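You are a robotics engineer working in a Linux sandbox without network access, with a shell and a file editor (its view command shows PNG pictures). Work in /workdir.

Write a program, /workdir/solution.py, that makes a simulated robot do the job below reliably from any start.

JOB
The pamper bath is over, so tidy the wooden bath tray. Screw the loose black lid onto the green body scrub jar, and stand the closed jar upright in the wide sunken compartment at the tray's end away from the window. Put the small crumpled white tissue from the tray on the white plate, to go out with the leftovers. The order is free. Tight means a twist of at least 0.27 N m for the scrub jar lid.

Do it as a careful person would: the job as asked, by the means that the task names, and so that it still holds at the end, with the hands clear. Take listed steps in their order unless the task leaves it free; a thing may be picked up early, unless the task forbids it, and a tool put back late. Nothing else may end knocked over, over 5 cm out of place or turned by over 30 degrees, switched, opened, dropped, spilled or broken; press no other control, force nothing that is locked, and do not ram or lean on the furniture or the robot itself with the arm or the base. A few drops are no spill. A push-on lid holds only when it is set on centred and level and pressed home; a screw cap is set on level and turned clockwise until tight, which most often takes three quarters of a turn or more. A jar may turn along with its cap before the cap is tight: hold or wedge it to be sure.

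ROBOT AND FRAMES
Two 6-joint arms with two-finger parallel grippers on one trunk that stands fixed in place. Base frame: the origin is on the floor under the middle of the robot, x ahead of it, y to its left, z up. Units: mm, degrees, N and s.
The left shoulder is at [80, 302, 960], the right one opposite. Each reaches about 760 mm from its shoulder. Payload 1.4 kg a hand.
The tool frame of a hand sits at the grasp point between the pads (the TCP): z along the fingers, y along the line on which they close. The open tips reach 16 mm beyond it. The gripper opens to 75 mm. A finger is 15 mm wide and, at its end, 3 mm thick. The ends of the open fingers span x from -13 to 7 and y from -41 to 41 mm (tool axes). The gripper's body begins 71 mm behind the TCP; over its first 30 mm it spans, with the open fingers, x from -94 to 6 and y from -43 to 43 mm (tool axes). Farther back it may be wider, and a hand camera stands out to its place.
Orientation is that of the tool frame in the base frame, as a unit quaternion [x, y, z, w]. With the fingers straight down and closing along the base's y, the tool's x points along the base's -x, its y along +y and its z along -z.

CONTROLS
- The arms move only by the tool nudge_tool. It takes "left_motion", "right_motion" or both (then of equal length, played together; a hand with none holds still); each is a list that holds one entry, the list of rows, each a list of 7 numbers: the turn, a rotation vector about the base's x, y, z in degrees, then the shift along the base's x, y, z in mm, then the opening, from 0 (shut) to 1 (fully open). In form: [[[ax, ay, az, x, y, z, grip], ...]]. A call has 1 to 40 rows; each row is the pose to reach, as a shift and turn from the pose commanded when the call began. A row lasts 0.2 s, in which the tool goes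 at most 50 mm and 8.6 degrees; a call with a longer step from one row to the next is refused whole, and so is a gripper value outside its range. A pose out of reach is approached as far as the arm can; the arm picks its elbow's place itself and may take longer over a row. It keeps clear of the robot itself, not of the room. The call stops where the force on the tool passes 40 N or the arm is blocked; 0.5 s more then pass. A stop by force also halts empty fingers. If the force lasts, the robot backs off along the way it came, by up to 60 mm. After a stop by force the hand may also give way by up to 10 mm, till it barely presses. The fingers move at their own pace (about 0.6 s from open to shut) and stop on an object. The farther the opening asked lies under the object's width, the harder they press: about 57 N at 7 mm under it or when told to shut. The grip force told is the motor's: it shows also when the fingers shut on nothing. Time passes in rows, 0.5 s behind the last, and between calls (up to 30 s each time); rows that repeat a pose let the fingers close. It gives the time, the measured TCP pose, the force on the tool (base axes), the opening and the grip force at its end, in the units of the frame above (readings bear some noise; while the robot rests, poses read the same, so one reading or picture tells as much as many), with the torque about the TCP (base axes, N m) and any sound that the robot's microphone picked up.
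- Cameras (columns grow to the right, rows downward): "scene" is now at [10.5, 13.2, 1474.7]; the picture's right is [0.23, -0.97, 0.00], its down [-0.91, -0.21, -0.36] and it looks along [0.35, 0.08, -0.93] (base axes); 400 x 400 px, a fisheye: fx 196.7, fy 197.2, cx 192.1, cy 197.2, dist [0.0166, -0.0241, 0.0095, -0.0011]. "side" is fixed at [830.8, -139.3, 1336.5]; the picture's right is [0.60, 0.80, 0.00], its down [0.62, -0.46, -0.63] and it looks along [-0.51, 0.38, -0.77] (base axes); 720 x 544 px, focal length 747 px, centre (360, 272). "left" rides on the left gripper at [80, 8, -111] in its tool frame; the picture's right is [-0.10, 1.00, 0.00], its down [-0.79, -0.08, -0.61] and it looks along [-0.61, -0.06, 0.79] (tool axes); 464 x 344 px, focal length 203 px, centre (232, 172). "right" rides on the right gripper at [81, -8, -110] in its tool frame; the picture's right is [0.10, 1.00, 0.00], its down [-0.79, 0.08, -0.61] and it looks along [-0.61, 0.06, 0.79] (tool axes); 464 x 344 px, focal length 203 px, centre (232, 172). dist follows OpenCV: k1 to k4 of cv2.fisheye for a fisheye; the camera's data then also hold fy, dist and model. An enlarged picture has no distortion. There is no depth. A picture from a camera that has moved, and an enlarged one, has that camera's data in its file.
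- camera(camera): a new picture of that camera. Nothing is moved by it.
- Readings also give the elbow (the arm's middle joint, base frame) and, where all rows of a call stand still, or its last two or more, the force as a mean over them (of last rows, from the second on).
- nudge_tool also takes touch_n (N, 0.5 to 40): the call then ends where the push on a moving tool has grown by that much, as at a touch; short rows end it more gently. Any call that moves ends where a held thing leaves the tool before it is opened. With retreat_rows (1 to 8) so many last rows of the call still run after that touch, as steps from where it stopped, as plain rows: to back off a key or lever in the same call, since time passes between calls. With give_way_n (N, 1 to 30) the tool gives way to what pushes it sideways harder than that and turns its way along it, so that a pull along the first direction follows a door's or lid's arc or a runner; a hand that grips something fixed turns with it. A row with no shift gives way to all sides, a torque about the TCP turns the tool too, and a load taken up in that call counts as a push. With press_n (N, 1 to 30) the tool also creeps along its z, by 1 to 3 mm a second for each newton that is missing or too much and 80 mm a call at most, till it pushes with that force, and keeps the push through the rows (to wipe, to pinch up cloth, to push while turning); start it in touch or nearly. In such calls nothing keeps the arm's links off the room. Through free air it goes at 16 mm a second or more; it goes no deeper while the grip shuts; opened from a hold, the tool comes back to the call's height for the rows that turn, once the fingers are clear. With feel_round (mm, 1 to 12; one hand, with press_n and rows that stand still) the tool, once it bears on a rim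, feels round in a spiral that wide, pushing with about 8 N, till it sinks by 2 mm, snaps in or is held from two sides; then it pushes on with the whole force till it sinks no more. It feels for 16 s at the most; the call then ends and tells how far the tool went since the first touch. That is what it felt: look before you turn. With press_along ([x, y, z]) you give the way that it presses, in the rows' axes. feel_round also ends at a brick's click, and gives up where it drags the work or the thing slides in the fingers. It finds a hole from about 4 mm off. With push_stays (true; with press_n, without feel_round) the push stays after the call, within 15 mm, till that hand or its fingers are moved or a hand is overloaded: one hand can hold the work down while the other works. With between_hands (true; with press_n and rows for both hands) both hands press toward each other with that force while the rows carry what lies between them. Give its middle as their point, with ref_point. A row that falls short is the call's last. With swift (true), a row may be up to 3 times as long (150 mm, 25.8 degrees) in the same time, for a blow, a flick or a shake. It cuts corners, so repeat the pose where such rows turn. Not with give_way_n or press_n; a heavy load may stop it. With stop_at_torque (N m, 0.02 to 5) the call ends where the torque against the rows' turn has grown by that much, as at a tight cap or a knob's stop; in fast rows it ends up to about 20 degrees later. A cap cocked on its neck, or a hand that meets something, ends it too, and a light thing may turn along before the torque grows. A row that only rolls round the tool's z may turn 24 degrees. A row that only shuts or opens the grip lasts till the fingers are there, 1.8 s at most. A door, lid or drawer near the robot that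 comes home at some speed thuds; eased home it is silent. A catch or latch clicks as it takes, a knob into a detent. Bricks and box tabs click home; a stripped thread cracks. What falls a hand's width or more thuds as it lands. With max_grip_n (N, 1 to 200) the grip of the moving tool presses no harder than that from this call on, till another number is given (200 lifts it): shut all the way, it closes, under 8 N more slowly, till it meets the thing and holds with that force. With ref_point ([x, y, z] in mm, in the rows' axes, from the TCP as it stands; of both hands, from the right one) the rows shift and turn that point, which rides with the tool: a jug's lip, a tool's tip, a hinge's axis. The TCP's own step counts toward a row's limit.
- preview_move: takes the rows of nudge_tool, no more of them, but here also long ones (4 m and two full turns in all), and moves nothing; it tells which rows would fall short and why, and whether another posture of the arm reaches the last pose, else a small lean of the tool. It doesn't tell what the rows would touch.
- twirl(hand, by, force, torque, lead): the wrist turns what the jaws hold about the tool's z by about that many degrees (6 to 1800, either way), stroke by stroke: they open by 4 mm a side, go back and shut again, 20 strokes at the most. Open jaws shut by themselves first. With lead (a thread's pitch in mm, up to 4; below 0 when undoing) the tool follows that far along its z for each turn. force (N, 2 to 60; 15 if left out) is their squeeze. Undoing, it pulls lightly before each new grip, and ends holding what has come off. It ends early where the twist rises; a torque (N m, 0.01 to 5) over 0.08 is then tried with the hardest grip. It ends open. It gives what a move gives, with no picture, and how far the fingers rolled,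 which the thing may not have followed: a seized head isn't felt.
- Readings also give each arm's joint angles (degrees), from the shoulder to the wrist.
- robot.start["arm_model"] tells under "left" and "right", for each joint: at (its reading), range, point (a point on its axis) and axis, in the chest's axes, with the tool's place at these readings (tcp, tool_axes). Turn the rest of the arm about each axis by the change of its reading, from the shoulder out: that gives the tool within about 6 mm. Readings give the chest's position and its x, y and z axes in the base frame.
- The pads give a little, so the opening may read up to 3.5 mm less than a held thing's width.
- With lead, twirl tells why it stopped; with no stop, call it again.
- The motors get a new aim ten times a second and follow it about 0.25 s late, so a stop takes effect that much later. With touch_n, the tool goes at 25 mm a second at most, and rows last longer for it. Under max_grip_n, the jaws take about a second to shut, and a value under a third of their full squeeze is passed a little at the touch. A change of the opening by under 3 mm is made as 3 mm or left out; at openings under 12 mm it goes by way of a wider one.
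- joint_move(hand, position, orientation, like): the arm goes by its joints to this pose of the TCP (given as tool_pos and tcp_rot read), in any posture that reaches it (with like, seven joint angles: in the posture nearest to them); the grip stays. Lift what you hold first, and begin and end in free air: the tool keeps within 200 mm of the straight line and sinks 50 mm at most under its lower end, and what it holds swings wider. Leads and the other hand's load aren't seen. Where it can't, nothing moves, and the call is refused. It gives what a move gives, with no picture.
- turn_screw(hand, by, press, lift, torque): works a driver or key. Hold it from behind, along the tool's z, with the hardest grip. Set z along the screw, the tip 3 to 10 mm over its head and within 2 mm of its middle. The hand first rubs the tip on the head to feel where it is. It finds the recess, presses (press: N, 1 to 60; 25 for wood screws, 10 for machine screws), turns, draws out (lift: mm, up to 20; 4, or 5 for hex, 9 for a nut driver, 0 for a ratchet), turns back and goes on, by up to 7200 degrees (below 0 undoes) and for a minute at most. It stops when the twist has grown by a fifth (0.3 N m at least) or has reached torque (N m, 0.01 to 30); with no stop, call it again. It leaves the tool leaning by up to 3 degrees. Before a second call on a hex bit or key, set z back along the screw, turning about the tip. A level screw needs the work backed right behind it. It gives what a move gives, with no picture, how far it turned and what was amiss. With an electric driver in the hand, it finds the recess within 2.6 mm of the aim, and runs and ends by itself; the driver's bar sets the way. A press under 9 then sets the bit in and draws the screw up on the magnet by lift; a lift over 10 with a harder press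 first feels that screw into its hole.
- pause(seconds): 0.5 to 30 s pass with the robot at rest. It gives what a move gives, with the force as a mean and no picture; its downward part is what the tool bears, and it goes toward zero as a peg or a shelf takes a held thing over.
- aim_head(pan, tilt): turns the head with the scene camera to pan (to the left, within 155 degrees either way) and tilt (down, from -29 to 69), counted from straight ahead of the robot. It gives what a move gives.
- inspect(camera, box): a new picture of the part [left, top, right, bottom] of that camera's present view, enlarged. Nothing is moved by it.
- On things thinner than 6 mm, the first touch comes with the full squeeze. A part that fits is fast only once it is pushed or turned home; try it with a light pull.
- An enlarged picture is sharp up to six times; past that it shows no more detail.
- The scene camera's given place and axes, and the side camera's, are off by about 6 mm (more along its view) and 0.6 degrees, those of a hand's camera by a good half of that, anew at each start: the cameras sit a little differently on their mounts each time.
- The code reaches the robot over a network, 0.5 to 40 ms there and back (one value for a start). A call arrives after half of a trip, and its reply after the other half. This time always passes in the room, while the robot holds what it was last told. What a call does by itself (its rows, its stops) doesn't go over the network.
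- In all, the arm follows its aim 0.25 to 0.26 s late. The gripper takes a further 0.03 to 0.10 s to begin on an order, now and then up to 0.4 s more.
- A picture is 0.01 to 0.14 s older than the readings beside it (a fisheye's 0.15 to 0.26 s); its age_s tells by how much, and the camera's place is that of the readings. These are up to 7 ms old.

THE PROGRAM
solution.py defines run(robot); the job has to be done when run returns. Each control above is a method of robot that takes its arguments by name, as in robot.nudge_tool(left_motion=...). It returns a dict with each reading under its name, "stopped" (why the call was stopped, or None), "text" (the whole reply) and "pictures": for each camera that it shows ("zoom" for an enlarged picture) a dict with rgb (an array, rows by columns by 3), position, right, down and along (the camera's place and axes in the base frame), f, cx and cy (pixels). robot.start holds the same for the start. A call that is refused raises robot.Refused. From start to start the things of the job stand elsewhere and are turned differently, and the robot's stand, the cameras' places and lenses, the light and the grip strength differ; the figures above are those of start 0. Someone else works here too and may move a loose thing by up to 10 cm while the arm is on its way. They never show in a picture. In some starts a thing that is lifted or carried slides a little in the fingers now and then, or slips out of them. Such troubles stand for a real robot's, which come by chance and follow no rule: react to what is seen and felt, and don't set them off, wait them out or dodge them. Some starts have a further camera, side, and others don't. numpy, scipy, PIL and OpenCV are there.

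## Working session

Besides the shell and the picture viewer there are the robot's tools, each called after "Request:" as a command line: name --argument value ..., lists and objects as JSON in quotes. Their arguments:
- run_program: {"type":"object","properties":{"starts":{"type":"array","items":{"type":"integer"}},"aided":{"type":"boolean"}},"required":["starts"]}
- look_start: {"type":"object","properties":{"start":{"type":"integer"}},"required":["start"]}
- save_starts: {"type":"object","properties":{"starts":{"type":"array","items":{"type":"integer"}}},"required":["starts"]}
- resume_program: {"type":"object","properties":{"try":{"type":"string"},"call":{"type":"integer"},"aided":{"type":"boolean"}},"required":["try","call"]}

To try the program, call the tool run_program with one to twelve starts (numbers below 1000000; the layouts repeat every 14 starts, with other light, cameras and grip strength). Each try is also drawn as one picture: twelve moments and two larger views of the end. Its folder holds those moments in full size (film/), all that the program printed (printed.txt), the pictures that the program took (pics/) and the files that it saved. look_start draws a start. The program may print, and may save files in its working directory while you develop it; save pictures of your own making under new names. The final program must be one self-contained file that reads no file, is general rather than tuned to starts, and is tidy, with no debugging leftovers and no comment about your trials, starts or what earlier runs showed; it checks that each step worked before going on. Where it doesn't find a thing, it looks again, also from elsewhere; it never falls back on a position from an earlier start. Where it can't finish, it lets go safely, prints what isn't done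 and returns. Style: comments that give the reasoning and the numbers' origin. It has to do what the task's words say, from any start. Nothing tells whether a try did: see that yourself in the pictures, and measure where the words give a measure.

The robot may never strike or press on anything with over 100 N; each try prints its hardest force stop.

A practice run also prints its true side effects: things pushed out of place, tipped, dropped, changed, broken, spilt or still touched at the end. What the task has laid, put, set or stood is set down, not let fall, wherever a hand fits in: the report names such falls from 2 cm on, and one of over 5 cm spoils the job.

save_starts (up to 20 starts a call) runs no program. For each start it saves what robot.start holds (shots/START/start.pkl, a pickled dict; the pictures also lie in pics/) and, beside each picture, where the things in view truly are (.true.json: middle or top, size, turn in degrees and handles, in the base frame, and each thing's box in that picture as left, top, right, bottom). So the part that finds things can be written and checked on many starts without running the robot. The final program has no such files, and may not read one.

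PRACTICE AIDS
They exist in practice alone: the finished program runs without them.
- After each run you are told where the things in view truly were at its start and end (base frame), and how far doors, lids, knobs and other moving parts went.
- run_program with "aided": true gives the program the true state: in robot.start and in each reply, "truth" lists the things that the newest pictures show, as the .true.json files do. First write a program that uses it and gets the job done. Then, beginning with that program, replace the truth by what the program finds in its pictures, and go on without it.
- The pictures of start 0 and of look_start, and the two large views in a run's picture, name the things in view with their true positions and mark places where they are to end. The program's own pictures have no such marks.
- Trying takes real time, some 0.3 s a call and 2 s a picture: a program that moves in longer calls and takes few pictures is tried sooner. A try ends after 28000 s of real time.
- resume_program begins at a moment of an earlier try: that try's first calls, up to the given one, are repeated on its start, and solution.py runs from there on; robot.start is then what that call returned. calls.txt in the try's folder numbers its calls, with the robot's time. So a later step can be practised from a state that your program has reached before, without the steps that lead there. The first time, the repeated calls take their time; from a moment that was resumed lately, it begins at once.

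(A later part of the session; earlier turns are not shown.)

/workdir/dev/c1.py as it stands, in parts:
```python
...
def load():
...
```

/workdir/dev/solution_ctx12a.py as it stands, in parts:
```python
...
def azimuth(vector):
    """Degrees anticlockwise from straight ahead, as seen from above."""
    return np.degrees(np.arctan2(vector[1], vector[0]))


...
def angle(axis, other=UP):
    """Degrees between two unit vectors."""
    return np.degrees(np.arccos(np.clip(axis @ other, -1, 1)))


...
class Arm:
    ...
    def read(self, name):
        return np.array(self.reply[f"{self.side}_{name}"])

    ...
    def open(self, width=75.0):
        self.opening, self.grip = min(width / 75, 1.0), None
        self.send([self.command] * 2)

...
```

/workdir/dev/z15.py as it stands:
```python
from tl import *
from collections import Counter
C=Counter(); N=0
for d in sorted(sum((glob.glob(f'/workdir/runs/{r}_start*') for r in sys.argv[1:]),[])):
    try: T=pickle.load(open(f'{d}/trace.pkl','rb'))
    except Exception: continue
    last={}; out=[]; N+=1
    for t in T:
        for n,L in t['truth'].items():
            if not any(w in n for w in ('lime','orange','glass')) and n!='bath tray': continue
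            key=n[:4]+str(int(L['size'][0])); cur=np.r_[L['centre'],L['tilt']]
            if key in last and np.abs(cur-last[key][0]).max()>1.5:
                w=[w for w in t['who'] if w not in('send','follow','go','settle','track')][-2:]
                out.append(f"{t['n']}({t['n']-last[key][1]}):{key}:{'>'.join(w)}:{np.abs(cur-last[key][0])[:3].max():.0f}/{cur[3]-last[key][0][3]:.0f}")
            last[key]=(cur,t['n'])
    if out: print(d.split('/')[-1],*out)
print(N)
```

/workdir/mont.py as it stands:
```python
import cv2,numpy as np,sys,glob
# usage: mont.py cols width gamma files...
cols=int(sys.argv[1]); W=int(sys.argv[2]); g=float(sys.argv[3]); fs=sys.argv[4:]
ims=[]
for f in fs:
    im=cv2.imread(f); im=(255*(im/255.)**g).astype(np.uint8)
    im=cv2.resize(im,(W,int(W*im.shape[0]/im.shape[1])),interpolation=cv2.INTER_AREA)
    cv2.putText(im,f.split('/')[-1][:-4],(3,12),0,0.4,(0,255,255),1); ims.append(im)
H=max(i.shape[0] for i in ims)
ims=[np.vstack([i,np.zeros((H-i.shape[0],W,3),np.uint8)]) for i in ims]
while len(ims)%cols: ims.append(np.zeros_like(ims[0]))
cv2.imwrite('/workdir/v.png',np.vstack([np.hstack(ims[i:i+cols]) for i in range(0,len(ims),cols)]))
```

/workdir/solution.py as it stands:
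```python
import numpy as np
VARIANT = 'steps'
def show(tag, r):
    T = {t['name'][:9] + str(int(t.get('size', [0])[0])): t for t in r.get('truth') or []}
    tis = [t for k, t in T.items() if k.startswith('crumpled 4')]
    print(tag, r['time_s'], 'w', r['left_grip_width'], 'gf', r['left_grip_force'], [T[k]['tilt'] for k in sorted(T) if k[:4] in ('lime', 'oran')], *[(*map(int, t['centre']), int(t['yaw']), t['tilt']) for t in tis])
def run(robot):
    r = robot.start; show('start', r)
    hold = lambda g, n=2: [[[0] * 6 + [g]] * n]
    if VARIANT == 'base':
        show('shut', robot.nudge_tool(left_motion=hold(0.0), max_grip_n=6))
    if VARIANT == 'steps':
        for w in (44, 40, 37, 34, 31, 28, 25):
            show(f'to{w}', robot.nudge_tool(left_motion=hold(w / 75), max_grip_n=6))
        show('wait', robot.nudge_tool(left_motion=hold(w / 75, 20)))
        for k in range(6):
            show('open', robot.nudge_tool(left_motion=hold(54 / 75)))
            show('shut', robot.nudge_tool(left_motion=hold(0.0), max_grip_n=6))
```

```bash
cd /workdir/dev && PYTHONPATH=. python3 z15.py 045 046 047 048 049 05? 064 065 074 | cut -c1-250
```

```text
Traceback (most recent call last):
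  File "/workdir/dev/z15.py", line 1, in <module>
    from tl import *
  File "/workdir/dev/tl.py", line 3, in <module>
    for f in sorted(glob.glob('/workdir/src/*.py')): exec(compile(open(f).read(),f,'exec'))
                                                     ~~~~^^^^^^^^^^^^^^^^^^^^^^^^^^^^^^^^^^
  File "/workdir/src/10_head.py", line 13, in <module>
    import cv2
ModuleNotFoundError: No module named 'cv2'
```

```bash
cd /workdir/dev && echo $PYTHONPATH; python3 z15.py 045 046 047 048 049 '05?' 064 065 074 | cut -c1-250
```

```text
045_start14 134(1):oran54:take>grasp:2/-3
045_start24 20(1):oran58:take_jar>grasp:2/-12 20(1):lime64:take_jar>grasp:3/-12 21(1):oran58:take_jar>lift_jar:6/-23 21(1):lime64:take_jar>lift_jar:5/-23 55(1):oran58:close_jar>put_lid:1/2 55(1):lime64:close_jar>put_lid:1/2
045_start25 124(1):lime64:take>grasp:3/-15 124(1):oran54:take>grasp:4/-15 125(3):oran58:work>take:2/-16
045_start26 127(1):oran54:take>grasp:2/-3
049_start28 163(1):oran54:take>grasp:1/-2
049_start29 26(17):oran54:park>glide:2/-5
049_start32 62(3):oran54:start_thread>sweep:2/-3
049_start33 69(4):oran58:close_jar>swing_jar:1/-2 69(4):lime64:close_jar>swing_jar:1/-2 177(118):oran54:work>take:2/-6
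055_start38 49(37):oran54:put_lid>travel:1/-2
059_start14 133(1):oran54:take>grasp:2/-3
064_start51 144(1):oran54:take>grasp:2/-3
064_start54 185(1):lime64:g>take:2/-9 185(65):oran54:g>take:1/-6 186(1):lime64:take>grasp:1/-4 186(1):wine94:take>grasp:2/0 186(1):oran54:take>grasp:3/-6 187(3):oran58:recover>back_off:1/-13
065_start54 153(1):lime64:take>grasp:2/-12 153(1):oran54:take>grasp:4/-15 154(3):oran58:g>take:3/-12
065_start56 72(1):bath234:close_jar>put_lid:2/0 72(1):lime64:close_jar>put_lid:4/-33 72(1):oran54:close_jar>put_lid:17/-13 73(1):lime64:close_jar>put_lid:4/-7 73(1):oran54:close_jar>put_lid:9/-5 75(2):lime64:start_thread>sweep:5/6 75(2):oran54:start_
065_start57 137(1):oran58:put>open:11/-46 137(1):lime64:put>open:6/-46 138(1):oran58:g>put:2/-5 138(1):lime64:g>put:2/-5 162(33):oran54:g>put:6/-28
074_start56 155(15):oran54:take>grasp:2/-3
47
```

```bash
cd /workdir && cat > dev/f2.py <<'EOF'
# dev: pinch the tissue again and again, count how often the fruit in the glass stirs
import numpy as np
VARIANT, CYCLES, SEED = 'steps', 24, 0
def state(r):
    T = {t['name'][:9] + str(int(t.get('size', [0])[0])): t for t in r.get('truth') or []}
    return [T[k]['tilt'] for k in sorted(T) if k[:4] in ('lime', 'oran')]
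def run(robot):
    last, rng, out = state(robot.start), np.random.default_rng(SEED), []
    print('start', last)
    def move(tag, g, row=(0,) * 6, n=2, **k):
        nonlocal last
        r = robot.nudge_tool(left_motion=[[[*map(float, row), g / 75]] * n], **k)
        if len(state(r)) == 3 and state(r) != last:
            last = state(r); print(' cycle', c, tag, 'w', r['left_grip_width'], 'gf', r['left_grip_force'], last)
        return r
    pose = np.zeros(6)
    for c in range(CYCLES):
        if VARIANT == 'base':
            r = move('shut', 0, max_grip_n=6)
        elif VARIANT.startswith('n'):
            r = move('shut', 0, max_grip_n=float(VARIANT[1:]))
        elif VARIANT == 'steps':
            for w in np.arange(38, 10, -3.2):
                r = move(f'to{w:.0f}', w, max_grip_n=200)
                if r['left_grip_force'] > 1.0: break
        out.append(f"{r['left_grip_width']:.0f}/{r['left_grip_force']:.0f}")
        if last[0] < 50: break
        move('open', 46, max_grip_n=200)
        new = np.array([0, 0, rng.uniform(-7, 7), 0, rng.uniform(-3, 3), 0])
        move('shift', 46, new - pose, 3); pose = new
    print('cycles', len(out), *out)
EOF
cp dev/f2.py solution.py
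```

```text
(no output)
```

Request:
resume_program --try "075_start7025" --call 134 --aided true

```text
start 7025: the program ran to its end; ended at 254 s after 17 calls; force stops 0; side effects: lime slice was pushed out of place; tissue is still touched; picture: runs/078_start7025/film.png
truly, at the start (base frame, mm): body scrub jar middle [417.0, 174.0, 629.0], turned 61.0 degrees; bath tray's end compartment top [403.0, 64.0, 570.0], turned -45.0 degrees; crumpled tissue middle [629.0, 400.0, 604.0], turned -15.0 degrees; snack plate middle [608.0, 238.0, 598.0], turned -45.0 degrees; orange slice middle [687.0, 369.0, 733.0], turned -52.0 degrees; wine glass middle [697.0, 380.0, 697.0], turned -45.0 degrees; lime slice middle [698.0, 381.0, 721.0], turned -50.0 degrees; crumpled wrapper middle [595.0, 363.0, 599.0], turned -35.0 degrees; orange slice middle [708.0, 390.0, 722.0], turned -44.0 degrees; scrub jar lid middle [516.0, 106.0, 595.0], turned -45.0 degrees; chocolate bar middle [656.0, 270.0, 604.0], turned -56.0 degrees; bath tray middle [625.0, 286.0, 580.0], turned -45.0 degrees; cheese slice middle [642.0, 200.0, 606.0], turned -33.0 degrees; cheese slice middle [640.0, 201.0, 602.0], turned -38.0 degrees
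truly, at the end (base frame, mm): body scrub jar middle [410.0, 63.0, 611.0], turned -33.0 degrees; bath tray's end compartment top [403.0, 64.0, 570.0], turned -45.0 degrees; crumpled tissue middle [625.0, 396.0, 604.0], turned -1.0 degrees; snack plate middle [608.0, 238.0, 598.0], turned -45.0 degrees; crumpled wrapper middle [594.0, 361.0, 599.0], turned -37.0 degrees; bath tray middle [625.0, 286.0, 580.0], turned -45.0 degrees; chocolate bar middle [656.0, 270.0, 604.0], turned -56.0 degrees; lime slice middle [694.0, 377.0, 724.0], turned -54.0 degrees; wine glass middle [697.0, 380.0, 697.0], turned -45.0 degrees; orange slice middle [709.0, 392.0, 725.0], turned -45.0 degrees; orange slice middle [686.0, 368.0, 739.0], turned -55.0 degrees; soap bar middle [787.0, 361.0, 610.0], turned -48.0 degrees; soap dish middle [787.0, 361.0, 593.0], turned -48.0 degrees; rolled flannel middle [809.0, 447.0, 611.0], its own corners [[745.0, 489.0, 623.0], [762.0, 499.0, 617.0], [784.0, 515.0, 590.0], [771.0, 508.0, 590.0]], 15% lying open; cheese slice middle [640.0, 201.0, 602.0], turned -38.0 degrees; cheese slice middle [642.0, 200.0, 606.0], turned -34.0 degrees
start [55, 29, 55]
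 cycle 0 to28 w 28.5 gf 1.8 [55, 25, 55]
 cycle 2 to38 w 37.8 gf 0.1 [31, 12, 31]
 cycle 2 to35 w 34.7 gf 0.4 [32, 11, 32]
 cycle 2 to28 w 29.2 gf 0.1 [34, 13, 34]
cycles 3 28/2 28/2 25/4
```

```bash
cd /workdir; cat > dev/f3.py <<'EOF'
# dev: what stirs the fruit?
import numpy as np
def state(r):
    T = {t['name'][:9] + str(int(t.get('size', [0])[0])): t for t in r.get('truth') or []}
    return [T[k]['tilt'] for k in sorted(T) if k[:4] in ('lime', 'oran')], [(*map(int, t['centre']), int(t['yaw']), t['tilt']) for k, t in sorted(T.items()) if k.startswith('crumpled')]
def run(robot):
    last = state(robot.start); print('start', last)
    def move(tag, g, rows=((0,) * 6,) * 2, **k):
        nonlocal last
        r = robot.nudge_tool(left_motion=[[[*map(float, row), g / 75] for row in rows]], **k)
        s = state(r)
        if s != last: print(' ', tag, 'w', r['left_grip_width'], s[0] if s[0] != last[0] else '', *[a for a, b in zip(s[1], last[1]) if a != b]); last = s
        return r
    for c in range(8):
        move('free', 47); move('free', 53)
    print('pushing')
    move('narrow', 40)
    y = 0
    for c in range(14):
        new = 9 * (-1) ** (c + 1) + 1
        move(f'push{c}', 40, [(0, 0, 0, 0, s * (new - y), 0) for s in (.25, .5, .75, 1, 1)]); y = new
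        if last[0][0] < 40: break
EOF
cp dev/f3.py solution.py
```

```text
(no output)
```

Request:
resume_program --try "075_start7025" --call 134 --aided true

```text
start 7025: the program ran to its end; ended at 276 s after 31 calls; force stops 0; side effects: none; picture: runs/079_start7025/film.png
truly, at the start (base frame, mm): body scrub jar middle [417.0, 174.0, 629.0], turned 61.0 degrees; bath tray's end compartment top [403.0, 64.0, 570.0], turned -45.0 degrees; crumpled tissue middle [629.0, 400.0, 604.0], turned -15.0 degrees; snack plate middle [608.0, 238.0, 598.0], turned -45.0 degrees; orange slice middle [687.0, 369.0, 733.0], turned -52.0 degrees; wine glass middle [697.0, 380.0, 697.0], turned -45.0 degrees; lime slice middle [698.0, 381.0, 721.0], turned -50.0 degrees; crumpled wrapper middle [595.0, 363.0, 599.0], turned -35.0 degrees; orange slice middle [708.0, 390.0, 722.0], turned -44.0 degrees; scrub jar lid middle [516.0, 106.0, 595.0], turned -45.0 degrees; chocolate bar middle [656.0, 270.0, 604.0], turned -56.0 degrees; bath tray middle [625.0, 286.0, 580.0], turned -45.0 degrees; cheese slice middle [642.0, 200.0, 606.0], turned -33.0 degrees; cheese slice middle [640.0, 201.0, 602.0], turned -38.0 degrees
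truly, at the end (base frame, mm): body scrub jar middle [410.0, 63.0, 611.0], turned -33.0 degrees; bath tray's end compartment top [403.0, 64.0, 570.0], turned -45.0 degrees; crumpled tissue middle [629.0, 399.0, 604.0], turned -13.0 degrees; snack plate middle [608.0, 238.0, 598.0], turned -45.0 degrees; crumpled wrapper middle [593.0, 355.0, 599.0], turned -34.0 degrees; bath tray middle [625.0, 286.0, 580.0], turned -45.0 degrees; chocolate bar middle [656.0, 270.0, 604.0], turned -56.0 degrees; lime slice middle [698.0, 381.0, 721.0], turned -50.0 degrees; wine glass middle [697.0, 380.0, 697.0], turned -45.0 degrees; orange slice middle [708.0, 390.0, 722.0], turned -44.0 degrees; orange slice middle [686.0, 369.0, 735.0], turned -52.0 degrees; soap bar middle [787.0, 361.0, 610.0], turned -48.0 degrees; soap dish middle [787.0, 361.0, 593.0], turned -48.0 degrees; rolled flannel middle [809.0, 447.0, 612.0], its own corners [[745.0, 489.0, 623.0], [762.0, 499.0, 617.0], [784.0, 515.0, 590.0], [771.0, 508.0, 590.0]], 15% lying open; cheese slice middle [640.0, 201.0, 602.0], turned -38.0 degrees; cheese slice middle [642.0, 200.0, 606.0], turned -33.0 degrees
start ([55, 29, 55], [(629, 400, 604, -15, 0), (595, 363, 599, -35, 0)])
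pushing
  push0 w 40.2  (629, 399, 604, -14, 0)
  push1 w 40.2  (629, 399, 604, -15, 0)
  push2 w 40.2  (629, 399, 604, -14, 0) (595, 359, 599, -34, 0)
  push3 w 40.2  (594, 360, 599, -35, 0)
  push4 w 40.2  (629, 399, 604, -13, 0)
  push6 w 40.2  (629, 399, 604, -14, 0) (594, 359, 599, -34, 0)
  push7 w 40.2  (629, 399, 604, -13, 0)
  push8 w 40.2  (629, 398, 604, -15, 1) (594, 357, 599, -34, 0)
  push9 w 40.2  (629, 399, 604, -14, 0)
  push10 w 40.2  (594, 355, 599, -34, 0)
  push11 w 40.2  (629, 399, 604, -13, 0) (593, 355, 599, -34, 0)
  push12 w 40.2  (629, 398, 604, -13, 0)
  push13 w 40.2  (629, 399, 604, -13, 0)
```

```bash
cd /workdir/dev; cat > g2.py <<'EOF'
from tl import *
rows=[]
for d in sorted(glob.glob('/workdir/runs/0[3-7]*_start*')):
    try: T=pickle.load(open(f'{d}/trace.pkl','rb'))
    except Exception: continue
    for i,t in enumerate(T):
        if i and 'take' in t['who'] and 'grasp' in t['who'] and 'grasp' not in T[i-1]['who']:
            a=T[i-1]; b=t
            def fr(x): return {n[:4]+str(int(L['size'][0])):L['tilt'] for n,L in x['truth'].items() if n[:4] in('lime','oran')}
            A={}; 
            for x in T[:i]: A.update(fr(x))
            B={}
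            for x in T[i:i+4][::-1]: B.update(fr(x))
            j=max([abs(A[k]-B[k]) for k in A if k in B] or [-1])
            ta,tb=a['truth'].get('crumpled tissue'),b['truth'].get('crumpled tissue')
            if not ta or not tb: continue
            R=a['tool'][0]*Rotation.from_quat(a['left_tcp_rot']) if a.get('tool') else Rotation.from_quat(a['left_tcp_rot'])
            h=azimuth(R.apply([0,1,0]))-90; lean=angle(R.apply([0,0,1]),-UP)
            dv=np.array(tb['centre'])-ta['centre']
            rows.append((j,f"{d.split('/')[-1]:14} j{j:<3} h{h:4.0f} lean{lean:3.0f} moved {np.linalg.norm(dv):.0f} yaw {tb['yaw']-ta['yaw']:4.0f} t{tb['tilt']} w{b['left_grip_width']:.1f} gf{b['left_grip_force']:.0f} {b['kw'].get('max_grip_n')} s{A.get('oran54')} x{ta['centre'][0]:.0f}"))
for j,r in sorted(rows,key=lambda r:-r[0]): print(r)
EOF
python3 g2.py
```

```text
045_start25    j16  h  -4 lean 56 moved 4 yaw    8 t1 w24.1 gf5 10.0 s32 x629
065_start54    j15  h   1 lean 60 moved 2 yaw    3 t0 w24.9 gf6 6 s32 x629
064_start54    j13  h  13 lean 39 moved 21 yaw   45 t0 w0.0 gf0 6 s22 x629
045_start14    j3   h  -2 lean 60 moved 4 yaw    9 t7 w24.1 gf6 10.0 s32 x594
045_start26    j3   h   2 lean 61 moved 4 yaw    1 t3 w24.8 gf8 10.0 s32 x629
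059_start14    j3   h  -2 lean 60 moved 2 yaw    5 t2 w25.2 gf11 6 s32 x594
064_start51    j3   h   5 lean 60 moved 2 yaw    3 t1 w25.0 gf6 6 s32 x594
074_start56    j3   h   6 lean 60 moved 4 yaw    1 t1 w26.2 gf5 6 s32 x594
049_start28    j2   h   8 lean 57 moved 3 yaw    2 t0 w26.8 gf10 6 s31 x594
041_start4315  j0   h  -5 lean 60 moved 15 yaw   11 t4 w22.4 gf6 10.0 s32 x629
042_start10    j0   h  -9 lean 56 moved 5 yaw    3 t1 w24.0 gf7 10.0 s32 x665
042_start12    j0   h  -7 lean 57 moved 1 yaw    0 t1 w24.1 gf7 10.0 s28 x629
042_start13    j0   h  -2 lean 60 moved 1 yaw    0 t0 w25.4 gf6 10.0 s32 x594
042_start15    j0   h  -9 lean 56 moved 2 yaw    3 t0 w23.4 gf7 10.0 s28 x594
042_start16    j0   h  -8 lean 57 moved 1 yaw    2 t1 w24.1 gf7 10.0 s32 x594
042_start17    j0   h  -5 lean 56 moved 2 yaw    2 t0 w24.2 gf8 10.0 s32 x629
042_start19    j0   h  -2 lean 61 moved 2 yaw    5 t0 w23.8 gf7 10.0 s27 x665
042_start20    j0   h  -1 lean 56 moved 11 yaw   17 t0 w20.7 gf11 10.0 s17 x665
042_start21    j0   h  -1 lean 57 moved 3 yaw    5 t4 w24.9 gf9 10.0 s32 x594
045_start15    j0   h  -1 lean 60 moved 1 yaw    0 t0 w24.3 gf14 10.0 s32 x594
045_start17    j0   h  -5 lean 60 moved 3 yaw    8 t2 w23.5 gf8 10.0 s32 x629
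045_start23    j0   h  -2 lean 61 moved 1 yaw    2 t1 w24.8 gf9 10.0 s32 x594
045_start24    j0   h  -1 lean 61 moved 4 yaw    1 t3 w25.2 gf8 10.0 s9 x665
045_start27    j0   h  -3 lean 56 moved 1 yaw    0 t0 w25.5 gf7 10.0 s32 x594
049_start29    j0   h  -9 lean 61 moved 1 yaw    3 t0 w24.0 gf6 6 s27 x594
049_start30    j0   h  -8 lean 57 moved 1 yaw    3 t1 w24.8 gf5 6 s32 x594
049_start31    j0   h  -6 lean 57 moved 4 yaw   17 t1 w25.0 gf3 6 s32 x629
049_start32    j0   h  -5 lean 61 moved 5 yaw   15 t1 w21.7 gf5 6 s29 x629
049_start33    j0   h  -3 lean 60 moved 1 yaw    1 t1 w25.9 gf10 6 s26 x665
049_start35    j0   h  -1 lean 56 moved 8 yaw   17 t4 w22.3 gf7 6 s32 x594
049_start36    j0   h  -7 lean 56 moved 1 yaw    0 t0 w26.1 gf4 6 s32 x629
052_start37    j0   h  -1 lean 60 moved 0 yaw    0 t0 w26.7 gf10 6 s32 x594
052_start38    j0   h  -2 lean 64 moved 4 yaw    0 t0 w23.9 gf6 6 s32 x665
052_start39    j0   h   2 lean 61 moved 2 yaw    4 t0 w25.4 gf9 6 s32 x629
052_start40    j0   h  -5 lean 60 moved 2 yaw    3 t1 w25.5 gf4 6 s32 x629
052_start41    j0   h  -2 lean 61 moved 1 yaw    2 t0 w26.0 gf4 6 s32 x594
052_start42    j0   h   7 lean 60 moved 6 yaw    1 t10 w25.6 gf13 6 s32 x594
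052_start43    j0   h  -3 lean 60 moved 1 yaw    2 t0 w25.5 gf12 6 s32 x594
052_start44    j0   h  -1 lean 60 moved 1 yaw    2 t1 w26.0 gf4 6 s32 x594
054_start38    j0   h  -2 lean 60 moved 4 yaw    3 t0 w25.0 gf5 6 s32 x665
055_start38    j0   h  -2 lean 64 moved 6 yaw    8 t0 w25.6 gf3 6 s30 x665
056_start33    j0   h  -3 lean 61 moved 2 yaw    2 t0 w26.8 gf11 6 s26 x665
057_start33    j0   h  -3 lean 60 moved 2 yaw    2 t1 w24.7 gf6 6 s26 x665
059_start18    j0   h  -6 lean 61 moved 4 yaw   12 t3 w23.6 gf5 6 s32 x629
059_start23    j0   h  -2 lean 60 moved 0 yaw    0 t0 w24.8 gf11 6 s32 x594
059_start29    j0   h  -1 lean 60 moved 1 yaw    2 t1 w25.0 gf6 6 s32 x594
059_start38    j0   h  -2 lean 60 moved 7 yaw    1 t0 w26.9 gf8 6 s32 x665
059_start41    j0   h  -2 lean 60 moved 3 yaw    1 t0 w26.2 gf11 6 s32 x594
061_start7005  j0   h  -2 lean 57 moved 1 yaw    1 t0 w24.4 gf7 6 s29 x665
064_start50    j0   h  -5 lean 60 moved 4 yaw   12 t1 w24.8 gf4 6 s32 x629
064_start52    j0   h  -2 lean 60 moved 5 yaw    0 t0 w25.4 gf12 6 s32 x665
064_start53    j0   h   2 lean 63 moved 6 yaw   -7 t0 w0.0 gf44 6 s32 x629
064_start53    j0   h  -6 lean 61 moved 5 yaw    2 t4 w26.7 gf10 6 s32 x633
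064_start55    j0   h  -1 lean 60 moved 1 yaw    2 t1 w25.1 gf5 6 s32 x594
065_start50    j0   h  -6 lean 60 moved 4 yaw   15 t2 w22.7 gf8 6 s32 x629
065_start52    j0   h  -2 lean 60 moved 5 yaw    0 t2 w26.6 gf12 6 s32 x665
065_start54    j0   h -17 lean 64 moved 2 yaw    2 t79 w32.3 gf5 6 s17 x635
065_start56    j0   h   6 lean 52 moved 4 yaw    2 t6 w25.3 gf6 6 s8 x593
065_start57    j0   h   6 lean 60 moved 1 yaw    0 t1 w25.0 gf6 6 s32 x594
065_start57    j0   h  -5 lean 24 moved 3 yaw    1 t116 w26.9 gf4 6 s32 x474
074_start57    j0   h  -2 lean 56 moved 0 yaw    1 t0 w25.0 gf6 6 s32 x594
```

```bash
cd /workdir && cat > dev/f4.py <<'EOF'
# dev: pinch the tissue while the hand rises
import numpy as np
CYCLES, SEED, RATE, PRE = 16, 0, 1.0, 8
def state(r):
    T = {t['name'][:9] + str(int(t.get('size', [0])[0])): t for t in r.get('truth') or []}
    return [T[k]['tilt'] for k in sorted(T) if k[:4] in ('lime', 'oran')]
def tis(r): return [t for t in r['truth'] if 'tissue' in t['name']][0]
def run(robot):
    last, rng, out, z0 = state(robot.start), np.random.default_rng(SEED), [], robot.start['left_tool_pos'][2]
    print('start', last)
    def move(tag, g, rows, **k):
        nonlocal last
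        r = robot.nudge_tool(left_motion=[[[*map(float, row), g / 75] for row in rows]], **k)
        if len(state(r)) == 3 and state(r) != last:
            last = state(r); print(' cycle', c, tag, 'w', r['left_grip_width'], 'gf', r['left_grip_force'], last)
        return r
    up = lambda zs: [(0, 0, 0, 0, 0, z) for z in zs]
    pose = np.zeros(6); width = 54
    for c in range(CYCLES):
        r = move('preload', 44, up([PRE / 2, PRE]), max_grip_n=6); za = r['left_tool_pos'][2]
        r = move('scoop', 0, up(RATE * np.arange(1, 13)), max_grip_n=6)
        out.append(f"{za - z0:.0f}/{r['left_tool_pos'][2] - z0:.0f}/{tis(r)['centre'][2] - 604:.0f}/w{r['left_grip_width']:.0f}")
        if last[0] < 50: break
        for k in range(12):
            if tis(r)['centre'][2] < 604.5: break
            r = move('down', 0, up([-2, -4] if k else [-4, -8, -12]))
        r = move('open', 44, up([0, 0]))
        new = np.array([0, 0, rng.uniform(-7, 7), 0, rng.uniform(-3, 3), 0])
        r = move('shift', 44, [new - pose] * 3); pose = new
        for k in range(6):
            if r['left_tool_pos'][2] < z0 + 1: break
            r = move('sink', 44, up([-2, -3]))
    print('cycles', len(out), *out)
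EOF
cp dev/f4.py solution.py
```

```text
(no output)
```

Request:
resume_program --try "075_start7025" --call 134 --aided true

```text
start 7025: the program crashed; ended at 263 s after 21 calls; force stops 0; side effects: none; picture: runs/080_start7025/film.png
truly, at the start (base frame, mm): body scrub jar middle [417.0, 174.0, 629.0], turned 61.0 degrees; bath tray's end compartment top [403.0, 64.0, 570.0], turned -45.0 degrees; crumpled tissue middle [629.0, 400.0, 604.0], turned -15.0 degrees; snack plate middle [608.0, 238.0, 598.0], turned -45.0 degrees; orange slice middle [687.0, 369.0, 733.0], turned -52.0 degrees; wine glass middle [697.0, 380.0, 697.0], turned -45.0 degrees; lime slice middle [698.0, 381.0, 721.0], turned -50.0 degrees; crumpled wrapper middle [595.0, 363.0, 599.0], turned -35.0 degrees; orange slice middle [708.0, 390.0, 722.0], turned -44.0 degrees; scrub jar lid middle [516.0, 106.0, 595.0], turned -45.0 degrees; chocolate bar middle [656.0, 270.0, 604.0], turned -56.0 degrees; bath tray middle [625.0, 286.0, 580.0], turned -45.0 degrees; cheese slice middle [642.0, 200.0, 606.0], turned -33.0 degrees; cheese slice middle [640.0, 201.0, 602.0], turned -38.0 degrees
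truly, at the end (base frame, mm): body scrub jar middle [410.0, 63.0, 611.0], turned -33.0 degrees; bath tray's end compartment top [403.0, 64.0, 570.0], turned -45.0 degrees; crumpled tissue middle [657.0, 380.0, 605.0], turned -7.0 degrees; snack plate middle [608.0, 238.0, 598.0], turned -45.0 degrees; crumpled wrapper middle [589.0, 357.0, 599.0], turned -34.0 degrees; bath tray middle [625.0, 286.0, 580.0], turned -45.0 degrees; chocolate bar middle [656.0, 270.0, 604.0], turned -56.0 degrees; lime slice middle [698.0, 381.0, 721.0], turned -50.0 degrees; wine glass middle [697.0, 380.0, 697.0], turned -45.0 degrees; orange slice middle [708.0, 390.0, 722.0], turned -44.0 degrees; orange slice middle [686.0, 369.0, 735.0], turned -52.0 degrees; soap bar middle [787.0, 361.0, 610.0], turned -48.0 degrees; soap dish middle [787.0, 361.0, 593.0], turned -48.0 degrees; cheese slice middle [640.0, 201.0, 602.0], turned -38.0 degrees; cheese slice middle [642.0, 200.0, 606.0], turned -33.0 degrees; rolled flannel middle [809.0, 447.0, 611.0], its own corners [[745.0, 489.0, 623.0], [762.0, 499.0, 617.0], [784.0, 515.0, 590.0], [771.0, 508.0, 590.0]], 15% lying open
start [55, 29, 55]
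 cycle 0 scoop w 25.0 gf 4.4 [55, 28, 55]
Traceback (most recent call last):
  File "solution.py", line 29, in run
    r = move('shift', 44, [new - pose] * 3); pose = new
  File "solution.py", line 13, in move
    r = robot.nudge_tool(left_motion=[[[*map(float, row), g / 75] for row in rows]], **k)
Refused: row 1 steps farther than a row can; nothing moved
```

```bash
cd /workdir; cat > dev/f4.py <<'EOF'
# dev: pinch the tissue again and again, count how often the fruit in the glass stirs
import numpy as np
VARIANT, CYCLES, SEED, RATE, PRE = 'scoop', 24, 0, 1.0, 8
def state(r):
    T = {t['name'][:9] + str(int(t.get('size', [0])[0])): t for t in r.get('truth') or []}
    return [T[k]['tilt'] for k in sorted(T) if k[:4] in ('lime', 'oran')]
def tis(r): return [t for t in r['truth'] if 'tissue' in t['name']][0]
def run(robot):
    last, rng, out = state(robot.start), np.random.default_rng(SEED), []
    home = np.array(robot.start['left_tool_pos']) - np.array(tis(robot.start)['centre']) * [1, 0, 0] + [0, -1.5, 0]
    print('start', last)
    def move(tag, g, rows, **k):
        nonlocal last
        r = robot.nudge_tool(left_motion=[[[*map(float, row), g / 75] for row in rows]], **k)
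        if len(state(r)) == 3 and state(r) != last:
            last = state(r); print(' cycle', c, tag, 'w', r['left_grip_width'], 'gf', r['left_grip_force'], last)
        return r
    up = lambda zs: [(0, 0, 0, 0, 0, z) for z in zs]
    yaw, r = 0, robot.start
    for c in range(CYCLES):
        before = tis(r)
        if VARIANT == 'scoop':
            move('preload', 44, up([PRE / 2, PRE]), max_grip_n=6)
            r = move('scoop', 0, up(RATE * np.arange(1, 13)), max_grip_n=6)
        elif VARIANT.startswith('n'):
            r = move('shut', 0, up([0, 0]), max_grip_n=float(VARIANT[1:]))
        elif VARIANT == 'fast':
            r = move('shut', 25, up([0, 0]), max_grip_n=200)
        t = tis(r); out.append(f"{t['centre'][2] - 604:.0f}/{t['yaw'] - before['yaw']:.0f}/w{r['left_grip_width']:.0f}")
        if last[0] < 50: break
        r = move('open', 48, up([0, 0]))
        new = rng.uniform(-12, 3); aim = home + np.array(tis(r)['centre']) * [1, 0, 0] + [0, rng.uniform(-2.5, 2.5), 0]
        r = move('shift', 48, [(0, 0, s * (new - yaw), 0, 0, s * (-14 if VARIANT == 'scoop' else 0)) for s in (.5, 1, 1)]); yaw = new
        for k in range(6):
            e = aim - r['left_tool_pos']
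            if np.abs(e).max() < 1.5: break
            r = move('aim', 48, [(0, 0, 0, *(0.8 * e))] * 2)
    print('cycles', len(out), *out)
EOF
cp dev/f4.py solution.py
```

```text
(no output)
```

Request:
resume_program --try "075_start7025" --call 134 --aided true

```text
start 7025: the program ran to its end; ended at 248 s after 7 calls; force stops 0; side effects: tissue is still touched; picture: runs/081_start7025/film.png
truly, at the start (base frame, mm): body scrub jar middle [417.0, 174.0, 629.0], turned 61.0 degrees; bath tray's end compartment top [403.0, 64.0, 570.0], turned -45.0 degrees; crumpled tissue middle [629.0, 400.0, 604.0], turned -15.0 degrees; snack plate middle [608.0, 238.0, 598.0], turned -45.0 degrees; orange slice middle [687.0, 369.0, 733.0], turned -52.0 degrees; wine glass middle [697.0, 380.0, 697.0], turned -45.0 degrees; lime slice middle [698.0, 381.0, 721.0], turned -50.0 degrees; crumpled wrapper middle [595.0, 363.0, 599.0], turned -35.0 degrees; orange slice middle [708.0, 390.0, 722.0], turned -44.0 degrees; scrub jar lid middle [516.0, 106.0, 595.0], turned -45.0 degrees; chocolate bar middle [656.0, 270.0, 604.0], turned -56.0 degrees; bath tray middle [625.0, 286.0, 580.0], turned -45.0 degrees; cheese slice middle [642.0, 200.0, 606.0], turned -33.0 degrees; cheese slice middle [640.0, 201.0, 602.0], turned -38.0 degrees
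truly, at the end (base frame, mm): body scrub jar middle [410.0, 63.0, 611.0], turned -33.0 degrees; bath tray's end compartment top [403.0, 64.0, 570.0], turned -45.0 degrees; crumpled tissue middle [617.0, 392.0, 610.0], turned -1.0 degrees; snack plate middle [608.0, 238.0, 598.0], turned -45.0 degrees; crumpled wrapper middle [593.0, 361.0, 599.0], turned -30.0 degrees; bath tray middle [625.0, 286.0, 580.0], turned -45.0 degrees; chocolate bar middle [656.0, 270.0, 604.0], turned -56.0 degrees; lime slice middle [695.0, 379.0, 722.0], turned -50.0 degrees; wine glass middle [697.0, 380.0, 697.0], turned -45.0 degrees; orange slice middle [709.0, 393.0, 725.0], turned -41.0 degrees; orange slice middle [686.0, 368.0, 738.0], turned -52.0 degrees; soap bar middle [787.0, 361.0, 610.0], turned -48.0 degrees; soap dish middle [787.0, 361.0, 593.0], turned -48.0 degrees; cheese slice middle [640.0, 201.0, 602.0], turned -38.0 degrees; cheese slice middle [642.0, 200.0, 606.0], turned -33.0 degrees; rolled flannel middle [809.0, 447.0, 611.0], its own corners [[745.0, 489.0, 623.0], [762.0, 499.0, 617.0], [784.0, 515.0, 590.0], [771.0, 508.0, 590.0]], 16% lying open
start [55, 29, 55]
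 cycle 0 scoop w 25.0 gf 4.2 [55, 28, 55]
 cycle 1 scoop w 23.4 gf 6.2 [38, 13, 38]
cycles 2 6/8/w25 6/4/w23
```

```bash
cd /workdir; sed -i "s/^VARIANT, CYCLES, SEED, RATE, PRE = 'scoop'/VARIANT, CYCLES, SEED, RATE, PRE = 'fast'/" dev/f4.py && cp dev/f4.py solution.py
```

```text
(no output)
```

Request:
resume_program --try "075_start7025" --call 134 --aided true

```text
start 7025: the program ran to its end; ended at 365 s after 123 calls; force stops 0; side effects: none; picture: runs/082_start7025/film.png
truly, at the start (base frame, mm): body scrub jar middle [417.0, 174.0, 629.0], turned 61.0 degrees; bath tray's end compartment top [403.0, 64.0, 570.0], turned -45.0 degrees; crumpled tissue middle [629.0, 400.0, 604.0], turned -15.0 degrees; snack plate middle [608.0, 238.0, 598.0], turned -45.0 degrees; orange slice middle [687.0, 369.0, 733.0], turned -52.0 degrees; wine glass middle [697.0, 380.0, 697.0], turned -45.0 degrees; lime slice middle [698.0, 381.0, 721.0], turned -50.0 degrees; crumpled wrapper middle [595.0, 363.0, 599.0], turned -35.0 degrees; orange slice middle [708.0, 390.0, 722.0], turned -44.0 degrees; scrub jar lid middle [516.0, 106.0, 595.0], turned -45.0 degrees; chocolate bar middle [656.0, 270.0, 604.0], turned -56.0 degrees; bath tray middle [625.0, 286.0, 580.0], turned -45.0 degrees; cheese slice middle [642.0, 200.0, 606.0], turned -33.0 degrees; cheese slice middle [640.0, 201.0, 602.0], turned -38.0 degrees
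truly, at the end (base frame, mm): body scrub jar middle [410.0, 63.0, 611.0], turned -33.0 degrees; bath tray's end compartment top [403.0, 64.0, 570.0], turned -45.0 degrees; crumpled tissue middle [612.0, 396.0, 604.0], turned -4.0 degrees; snack plate middle [607.0, 237.0, 598.0], turned -44.0 degrees; crumpled wrapper middle [585.0, 345.0, 599.0], turned -24.0 degrees; bath tray middle [625.0, 286.0, 580.0], turned -45.0 degrees; chocolate bar middle [654.0, 271.0, 604.0], turned -55.0 degrees; lime slice middle [698.0, 381.0, 721.0], turned -50.0 degrees; wine glass middle [697.0, 380.0, 697.0], turned -45.0 degrees; orange slice middle [686.0, 369.0, 735.0], turned -52.0 degrees; orange slice middle [708.0, 390.0, 722.0], turned -44.0 degrees; soap bar middle [787.0, 361.0, 610.0], turned -48.0 degrees; soap dish middle [787.0, 361.0, 593.0], turned -48.0 degrees; cheese slice middle [640.0, 201.0, 602.0], turned -37.0 degrees; cheese slice middle [641.0, 200.0, 606.0], turned -32.0 degrees; rolled flannel middle [809.0, 447.0, 612.0], its own corners [[745.0, 489.0, 623.0], [762.0, 499.0, 617.0], [784.0, 515.0, 590.0], [771.0, 508.0, 590.0]], 15% lying open
start [55, 29, 55]
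 cycle 19 shift w 48.0 gf 0.0 [55, 28, 55]
cycles 24 2/4/w25 4/4/w25 1/-10/w24 0/2/w24 0/1/w25 0/1/w24 1/1/w24 0/1/w24 1/13/w25 0/1/w25 0/-4/w25 0/-2/w25 0/0/w24 0/-1/w25 0/0/w25 0/0/w25 0/-2/w25 0/0/w23 0/0/w25 0/0/w25 0/0/w24 1/-1/w25 0/1/w25 0/-2/w25
```

```bash
cd /workdir; sed -i "s/aim = home + np.array(tis(r)\['centre'\]) \* \[1, 0, 0\] + /aim = robot.start['left_tool_pos'] + np.array([2, -1.0, 0]) + /; s/'fast', 24, 0/'fast', 16, 1/" dev/f4.py && grep -n "aim =" dev/f4.py && cp dev/f4.py solution.py
```

```text
32:        new = rng.uniform(-12, 3); aim = robot.start['left_tool_pos'] + np.array([2, -1.0, 0]) + [0, rng.uniform(-2.5, 2.5), 0]
```

Request:
resume_program --try "065_start54" --call 152 --aided true

```text
start 54: the program ran to its end; ended at 275 s after 1 calls; force stops 0; side effects: tissue is still touched; picture: runs/083_start54/film.png
truly, at the start (base frame, mm): body scrub jar middle [438.0, 154.0, 629.0], turned -137.0 degrees; bath tray's end compartment top [403.0, 64.0, 570.0], turned -45.0 degrees; crumpled tissue middle [629.0, 400.0, 604.0], turned -15.0 degrees; snack plate middle [608.0, 238.0, 598.0], turned -45.0 degrees; orange slice middle [686.0, 369.0, 733.0], turned -51.0 degrees; crumpled wrapper middle [595.0, 364.0, 599.0], turned -35.0 degrees; wine glass middle [697.0, 381.0, 697.0], turned -45.0 degrees; lime slice middle [698.0, 381.0, 721.0], turned -50.0 degrees; orange slice middle [708.0, 390.0, 722.0], turned -44.0 degrees; chocolate bar middle [656.0, 271.0, 604.0], turned -56.0 degrees; bath tray middle [625.0, 286.0, 580.0], turned -45.0 degrees; cheese slice middle [642.0, 200.0, 606.0], turned -33.0 degrees; cheese slice middle [640.0, 201.0, 602.0], turned -38.0 degrees; scrub jar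 lid middle [516.0, 106.0, 595.0], turned -45.0 degrees; soap bar middle [787.0, 362.0, 610.0], turned -48.0 degrees; soap dish middle [787.0, 362.0, 593.0], turned -48.0 degrees
truly, at the end (base frame, mm): body scrub jar middle [405.0, 62.0, 611.0], turned 134.0 degrees; bath tray's end compartment top [403.0, 64.0, 570.0], turned -45.0 degrees; crumpled tissue middle [630.0, 399.0, 604.0], turned -14.0 degrees; snack plate middle [608.0, 238.0, 598.0], turned -45.0 degrees; crumpled wrapper middle [595.0, 364.0, 599.0], turned -35.0 degrees; bath tray middle [625.0, 286.0, 580.0], turned -45.0 degrees; chocolate bar middle [656.0, 271.0, 604.0], turned -56.0 degrees; lime slice middle [693.0, 378.0, 724.0], turned -53.0 degrees; orange slice middle [703.0, 385.0, 720.0], turned -45.0 degrees; wine glass middle [697.0, 381.0, 697.0], turned -45.0 degrees; orange slice middle [686.0, 369.0, 737.0], turned -53.0 degrees; soap bar middle [787.0, 362.0, 610.0], turned -48.0 degrees; soap dish middle [787.0, 362.0, 593.0], turned -48.0 degrees; rolled flannel middle [809.0, 447.0, 611.0], its own corners [[745.0, 489.0, 623.0], [762.0, 499.0, 617.0], [784.0, 516.0, 590.0], [770.0, 508.0, 590.0]], 15% lying open; cheese slice middle [640.0, 201.0, 602.0], turned -38.0 degrees; cheese slice middle [642.0, 200.0, 606.0], turned -33.0 degrees
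start [55, 32, 55]
 cycle 0 shut w 25.7 gf 4.7 [37, 20, 37]
cycles 1 0/1/w26
```

Request:
resume_program --try "045_start25" --call 123 --aided true

```text
start 25: the program ran to its end; ended at 239 s after 12 calls; force stops 0; side effects: tissue is still touched; picture: runs/084_start25/film.png
truly, at the start (base frame, mm): body scrub jar middle [417.0, 174.0, 629.0], turned 61.0 degrees; bath tray's end compartment top [403.0, 64.0, 570.0], turned -45.0 degrees; crumpled tissue middle [629.0, 400.0, 604.0], turned -15.0 degrees; snack plate middle [608.0, 238.0, 598.0], turned -45.0 degrees; crumpled wrapper middle [595.0, 363.0, 599.0], turned -35.0 degrees; orange slice middle [687.0, 369.0, 733.0], turned -52.0 degrees; scrub jar lid middle [516.0, 106.0, 595.0], turned -45.0 degrees; wine glass middle [697.0, 380.0, 697.0], turned -45.0 degrees; lime slice middle [698.0, 381.0, 721.0], turned -50.0 degrees; orange slice middle [708.0, 390.0, 722.0], turned -44.0 degrees; chocolate bar middle [656.0, 270.0, 604.0], turned -56.0 degrees; bath tray middle [625.0, 286.0, 580.0], turned -45.0 degrees; cheese slice middle [642.0, 200.0, 606.0], turned -33.0 degrees
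truly, at the end (base frame, mm): body scrub jar middle [401.0, 68.0, 611.0], turned -29.0 degrees; bath tray's end compartment top [403.0, 64.0, 570.0], turned -45.0 degrees; crumpled tissue middle [632.0, 399.0, 606.0], turned 1.0 degrees; snack plate middle [608.0, 238.0, 598.0], turned -45.0 degrees; crumpled wrapper middle [595.0, 363.0, 599.0], turned -35.0 degrees; bath tray middle [625.0, 286.0, 580.0], turned -45.0 degrees; lime slice middle [695.0, 379.0, 723.0], turned -52.0 degrees; chocolate bar middle [656.0, 270.0, 604.0], turned -56.0 degrees; wine glass middle [697.0, 380.0, 697.0], turned -45.0 degrees; orange slice middle [708.0, 392.0, 724.0], turned -43.0 degrees; orange slice middle [687.0, 368.0, 739.0], turned -54.0 degrees; soap bar middle [787.0, 361.0, 610.0], turned -48.0 degrees; soap dish middle [787.0, 361.0, 593.0], turned -48.0 degrees; rolled flannel middle [809.0, 447.0, 611.0], its own corners [[745.0, 489.0, 622.0], [762.0, 499.0, 617.0], [784.0, 515.0, 590.0], [771.0, 508.0, 590.0]], 15% lying open; cheese slice middle [640.0, 201.0, 602.0], turned -38.0 degrees; cheese slice middle [642.0, 200.0, 606.0], turned -33.0 degrees
start [55, 32, 55]
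 cycle 1 shut w 23.9 gf 4.8 [55, 29, 55]
 cycle 2 shut w 23.4 gf 6.4 [38, 13, 38]
cycles 3 2/19/w24 1/-1/w24 2/-1/w23
```

```bash
cd /workdir; python3 mont.py 2 640 0.55 runs/075_start7025/pics/158_zoom.png runs/075_start7025/pics/161_zoom.png runs/075_start7025/pics/160_left.png runs/075_start7025/pics/000_side.png
```

```text
(no output)
```

View /workdir/v.png

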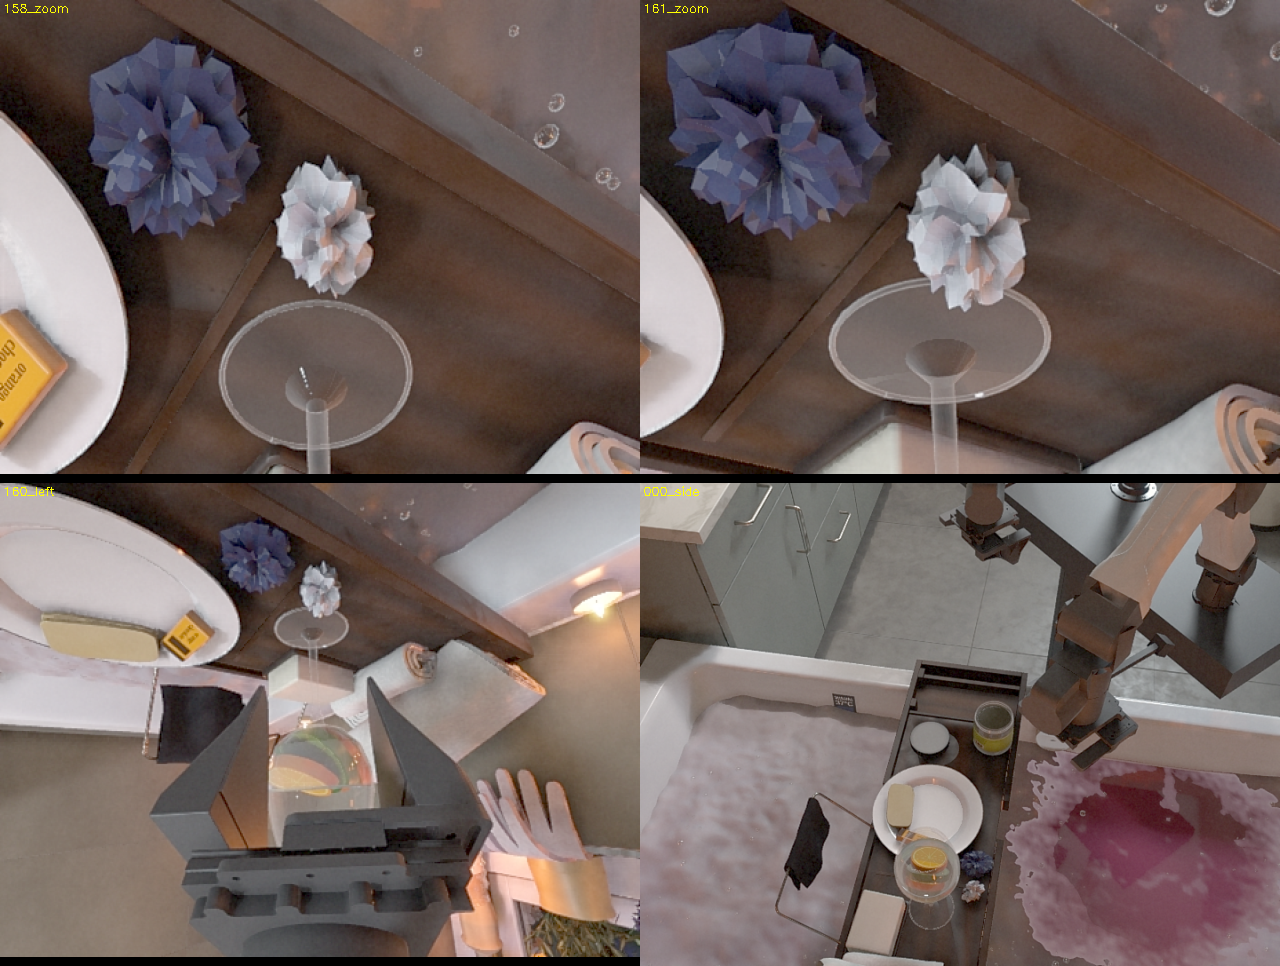

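```bash
cd /workdir; python3 - <<'EOF'
s=open('/workdir/dev/f4.py').read()
s=s.replace("VARIANT, CYCLES, SEED, RATE, PRE = 'fast', 16, 1,","RISE = 5\nVARIANT, CYCLES, SEED, RATE, PRE = 'n6', 14, 1,")
s=s.replace("np.array([2, -1.0, 0])","np.array([2, -1.0, RISE])")
s=s.replace("""    for c in range(CYCLES):
        before""","""    c = -1
    for k in range(12):
        if r['left_tool_pos'][2] > robot.start['left_tool_pos'][2] + RISE - 0.5: break
        r = move('rise', 54, up([2, 2]))
    print('risen', np.array(r['left_tool_pos']) - robot.start['left_tool_pos'])
    for c in range(CYCLES):
        before""")
open('/workdir/dev/f4.py','w').write(s)
EOF
cp dev/f4.py solution.py
```

```text
(no output)
```

Request:
resume_program --try "065_start54" --call 152 --aided true

```text
start 54: the program ran to its end; ended at 408 s after 96 calls; force stops 0; side effects: none; picture: runs/085_start54/film.png
truly, at the start (base frame, mm): body scrub jar middle [438.0, 154.0, 629.0], turned -137.0 degrees; bath tray's end compartment top [403.0, 64.0, 570.0], turned -45.0 degrees; crumpled tissue middle [629.0, 400.0, 604.0], turned -15.0 degrees; snack plate middle [608.0, 238.0, 598.0], turned -45.0 degrees; orange slice middle [686.0, 369.0, 733.0], turned -51.0 degrees; crumpled wrapper middle [595.0, 364.0, 599.0], turned -35.0 degrees; wine glass middle [697.0, 381.0, 697.0], turned -45.0 degrees; lime slice middle [698.0, 381.0, 721.0], turned -50.0 degrees; orange slice middle [708.0, 390.0, 722.0], turned -44.0 degrees; chocolate bar middle [656.0, 271.0, 604.0], turned -56.0 degrees; bath tray middle [625.0, 286.0, 580.0], turned -45.0 degrees; cheese slice middle [642.0, 200.0, 606.0], turned -33.0 degrees; cheese slice middle [640.0, 201.0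, 602.0], turned -38.0 degrees; scrub jar lid middle [516.0, 106.0, 595.0], turned -45.0 degrees; soap bar middle [787.0, 362.0, 610.0], turned -48.0 degrees; soap dish middle [787.0, 362.0, 593.0], turned -48.0 degrees
truly, at the end (base frame, mm): body scrub jar middle [405.0, 62.0, 611.0], turned 134.0 degrees; bath tray's end compartment top [403.0, 64.0, 570.0], turned -45.0 degrees; crumpled tissue middle [662.0, 412.0, 604.0], turned -8.0 degrees; snack plate middle [608.0, 238.0, 598.0], turned -45.0 degrees; crumpled wrapper middle [594.0, 363.0, 599.0], turned -36.0 degrees; bath tray middle [625.0, 286.0, 580.0], turned -45.0 degrees; chocolate bar middle [656.0, 271.0, 604.0], turned -56.0 degrees; lime slice middle [698.0, 381.0, 721.0], turned -50.0 degrees; wine glass middle [697.0, 381.0, 697.0], turned -45.0 degrees; orange slice middle [708.0, 390.0, 722.0], turned -44.0 degrees; orange slice middle [686.0, 369.0, 735.0], turned -52.0 degrees; soap bar middle [787.0, 362.0, 610.0], turned -48.0 degrees; soap dish middle [787.0, 362.0, 593.0], turned -48.0 degrees; rolled flannel middle [809.0, 447.0, 612.0], its own corners [[745.0, 489.0, 623.0], [762.0, 499.0, 617.0], [784.0, 516.0, 590.0], [770.0, 508.0, 590.0]], 15% lying open; cheese slice middle [640.0, 201.0, 602.0], turned -38.0 degrees; cheese slice middle [642.0, 200.0, 606.0], turned -33.0 degrees
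start [55, 32, 55]
risen [-5.1 -1.7  5.5]
 cycle 0 shut w 0.0 gf 0.1 [55, 29, 55]
cycles 14 0/7/w0 0/0/w0 0/0/w0 0/0/w0 0/0/w0 0/0/w0 0/0/w0 0/0/w0 0/0/w0 0/0/w0 0/0/w0 0/0/w0 0/0/w0 0/0/w0
```

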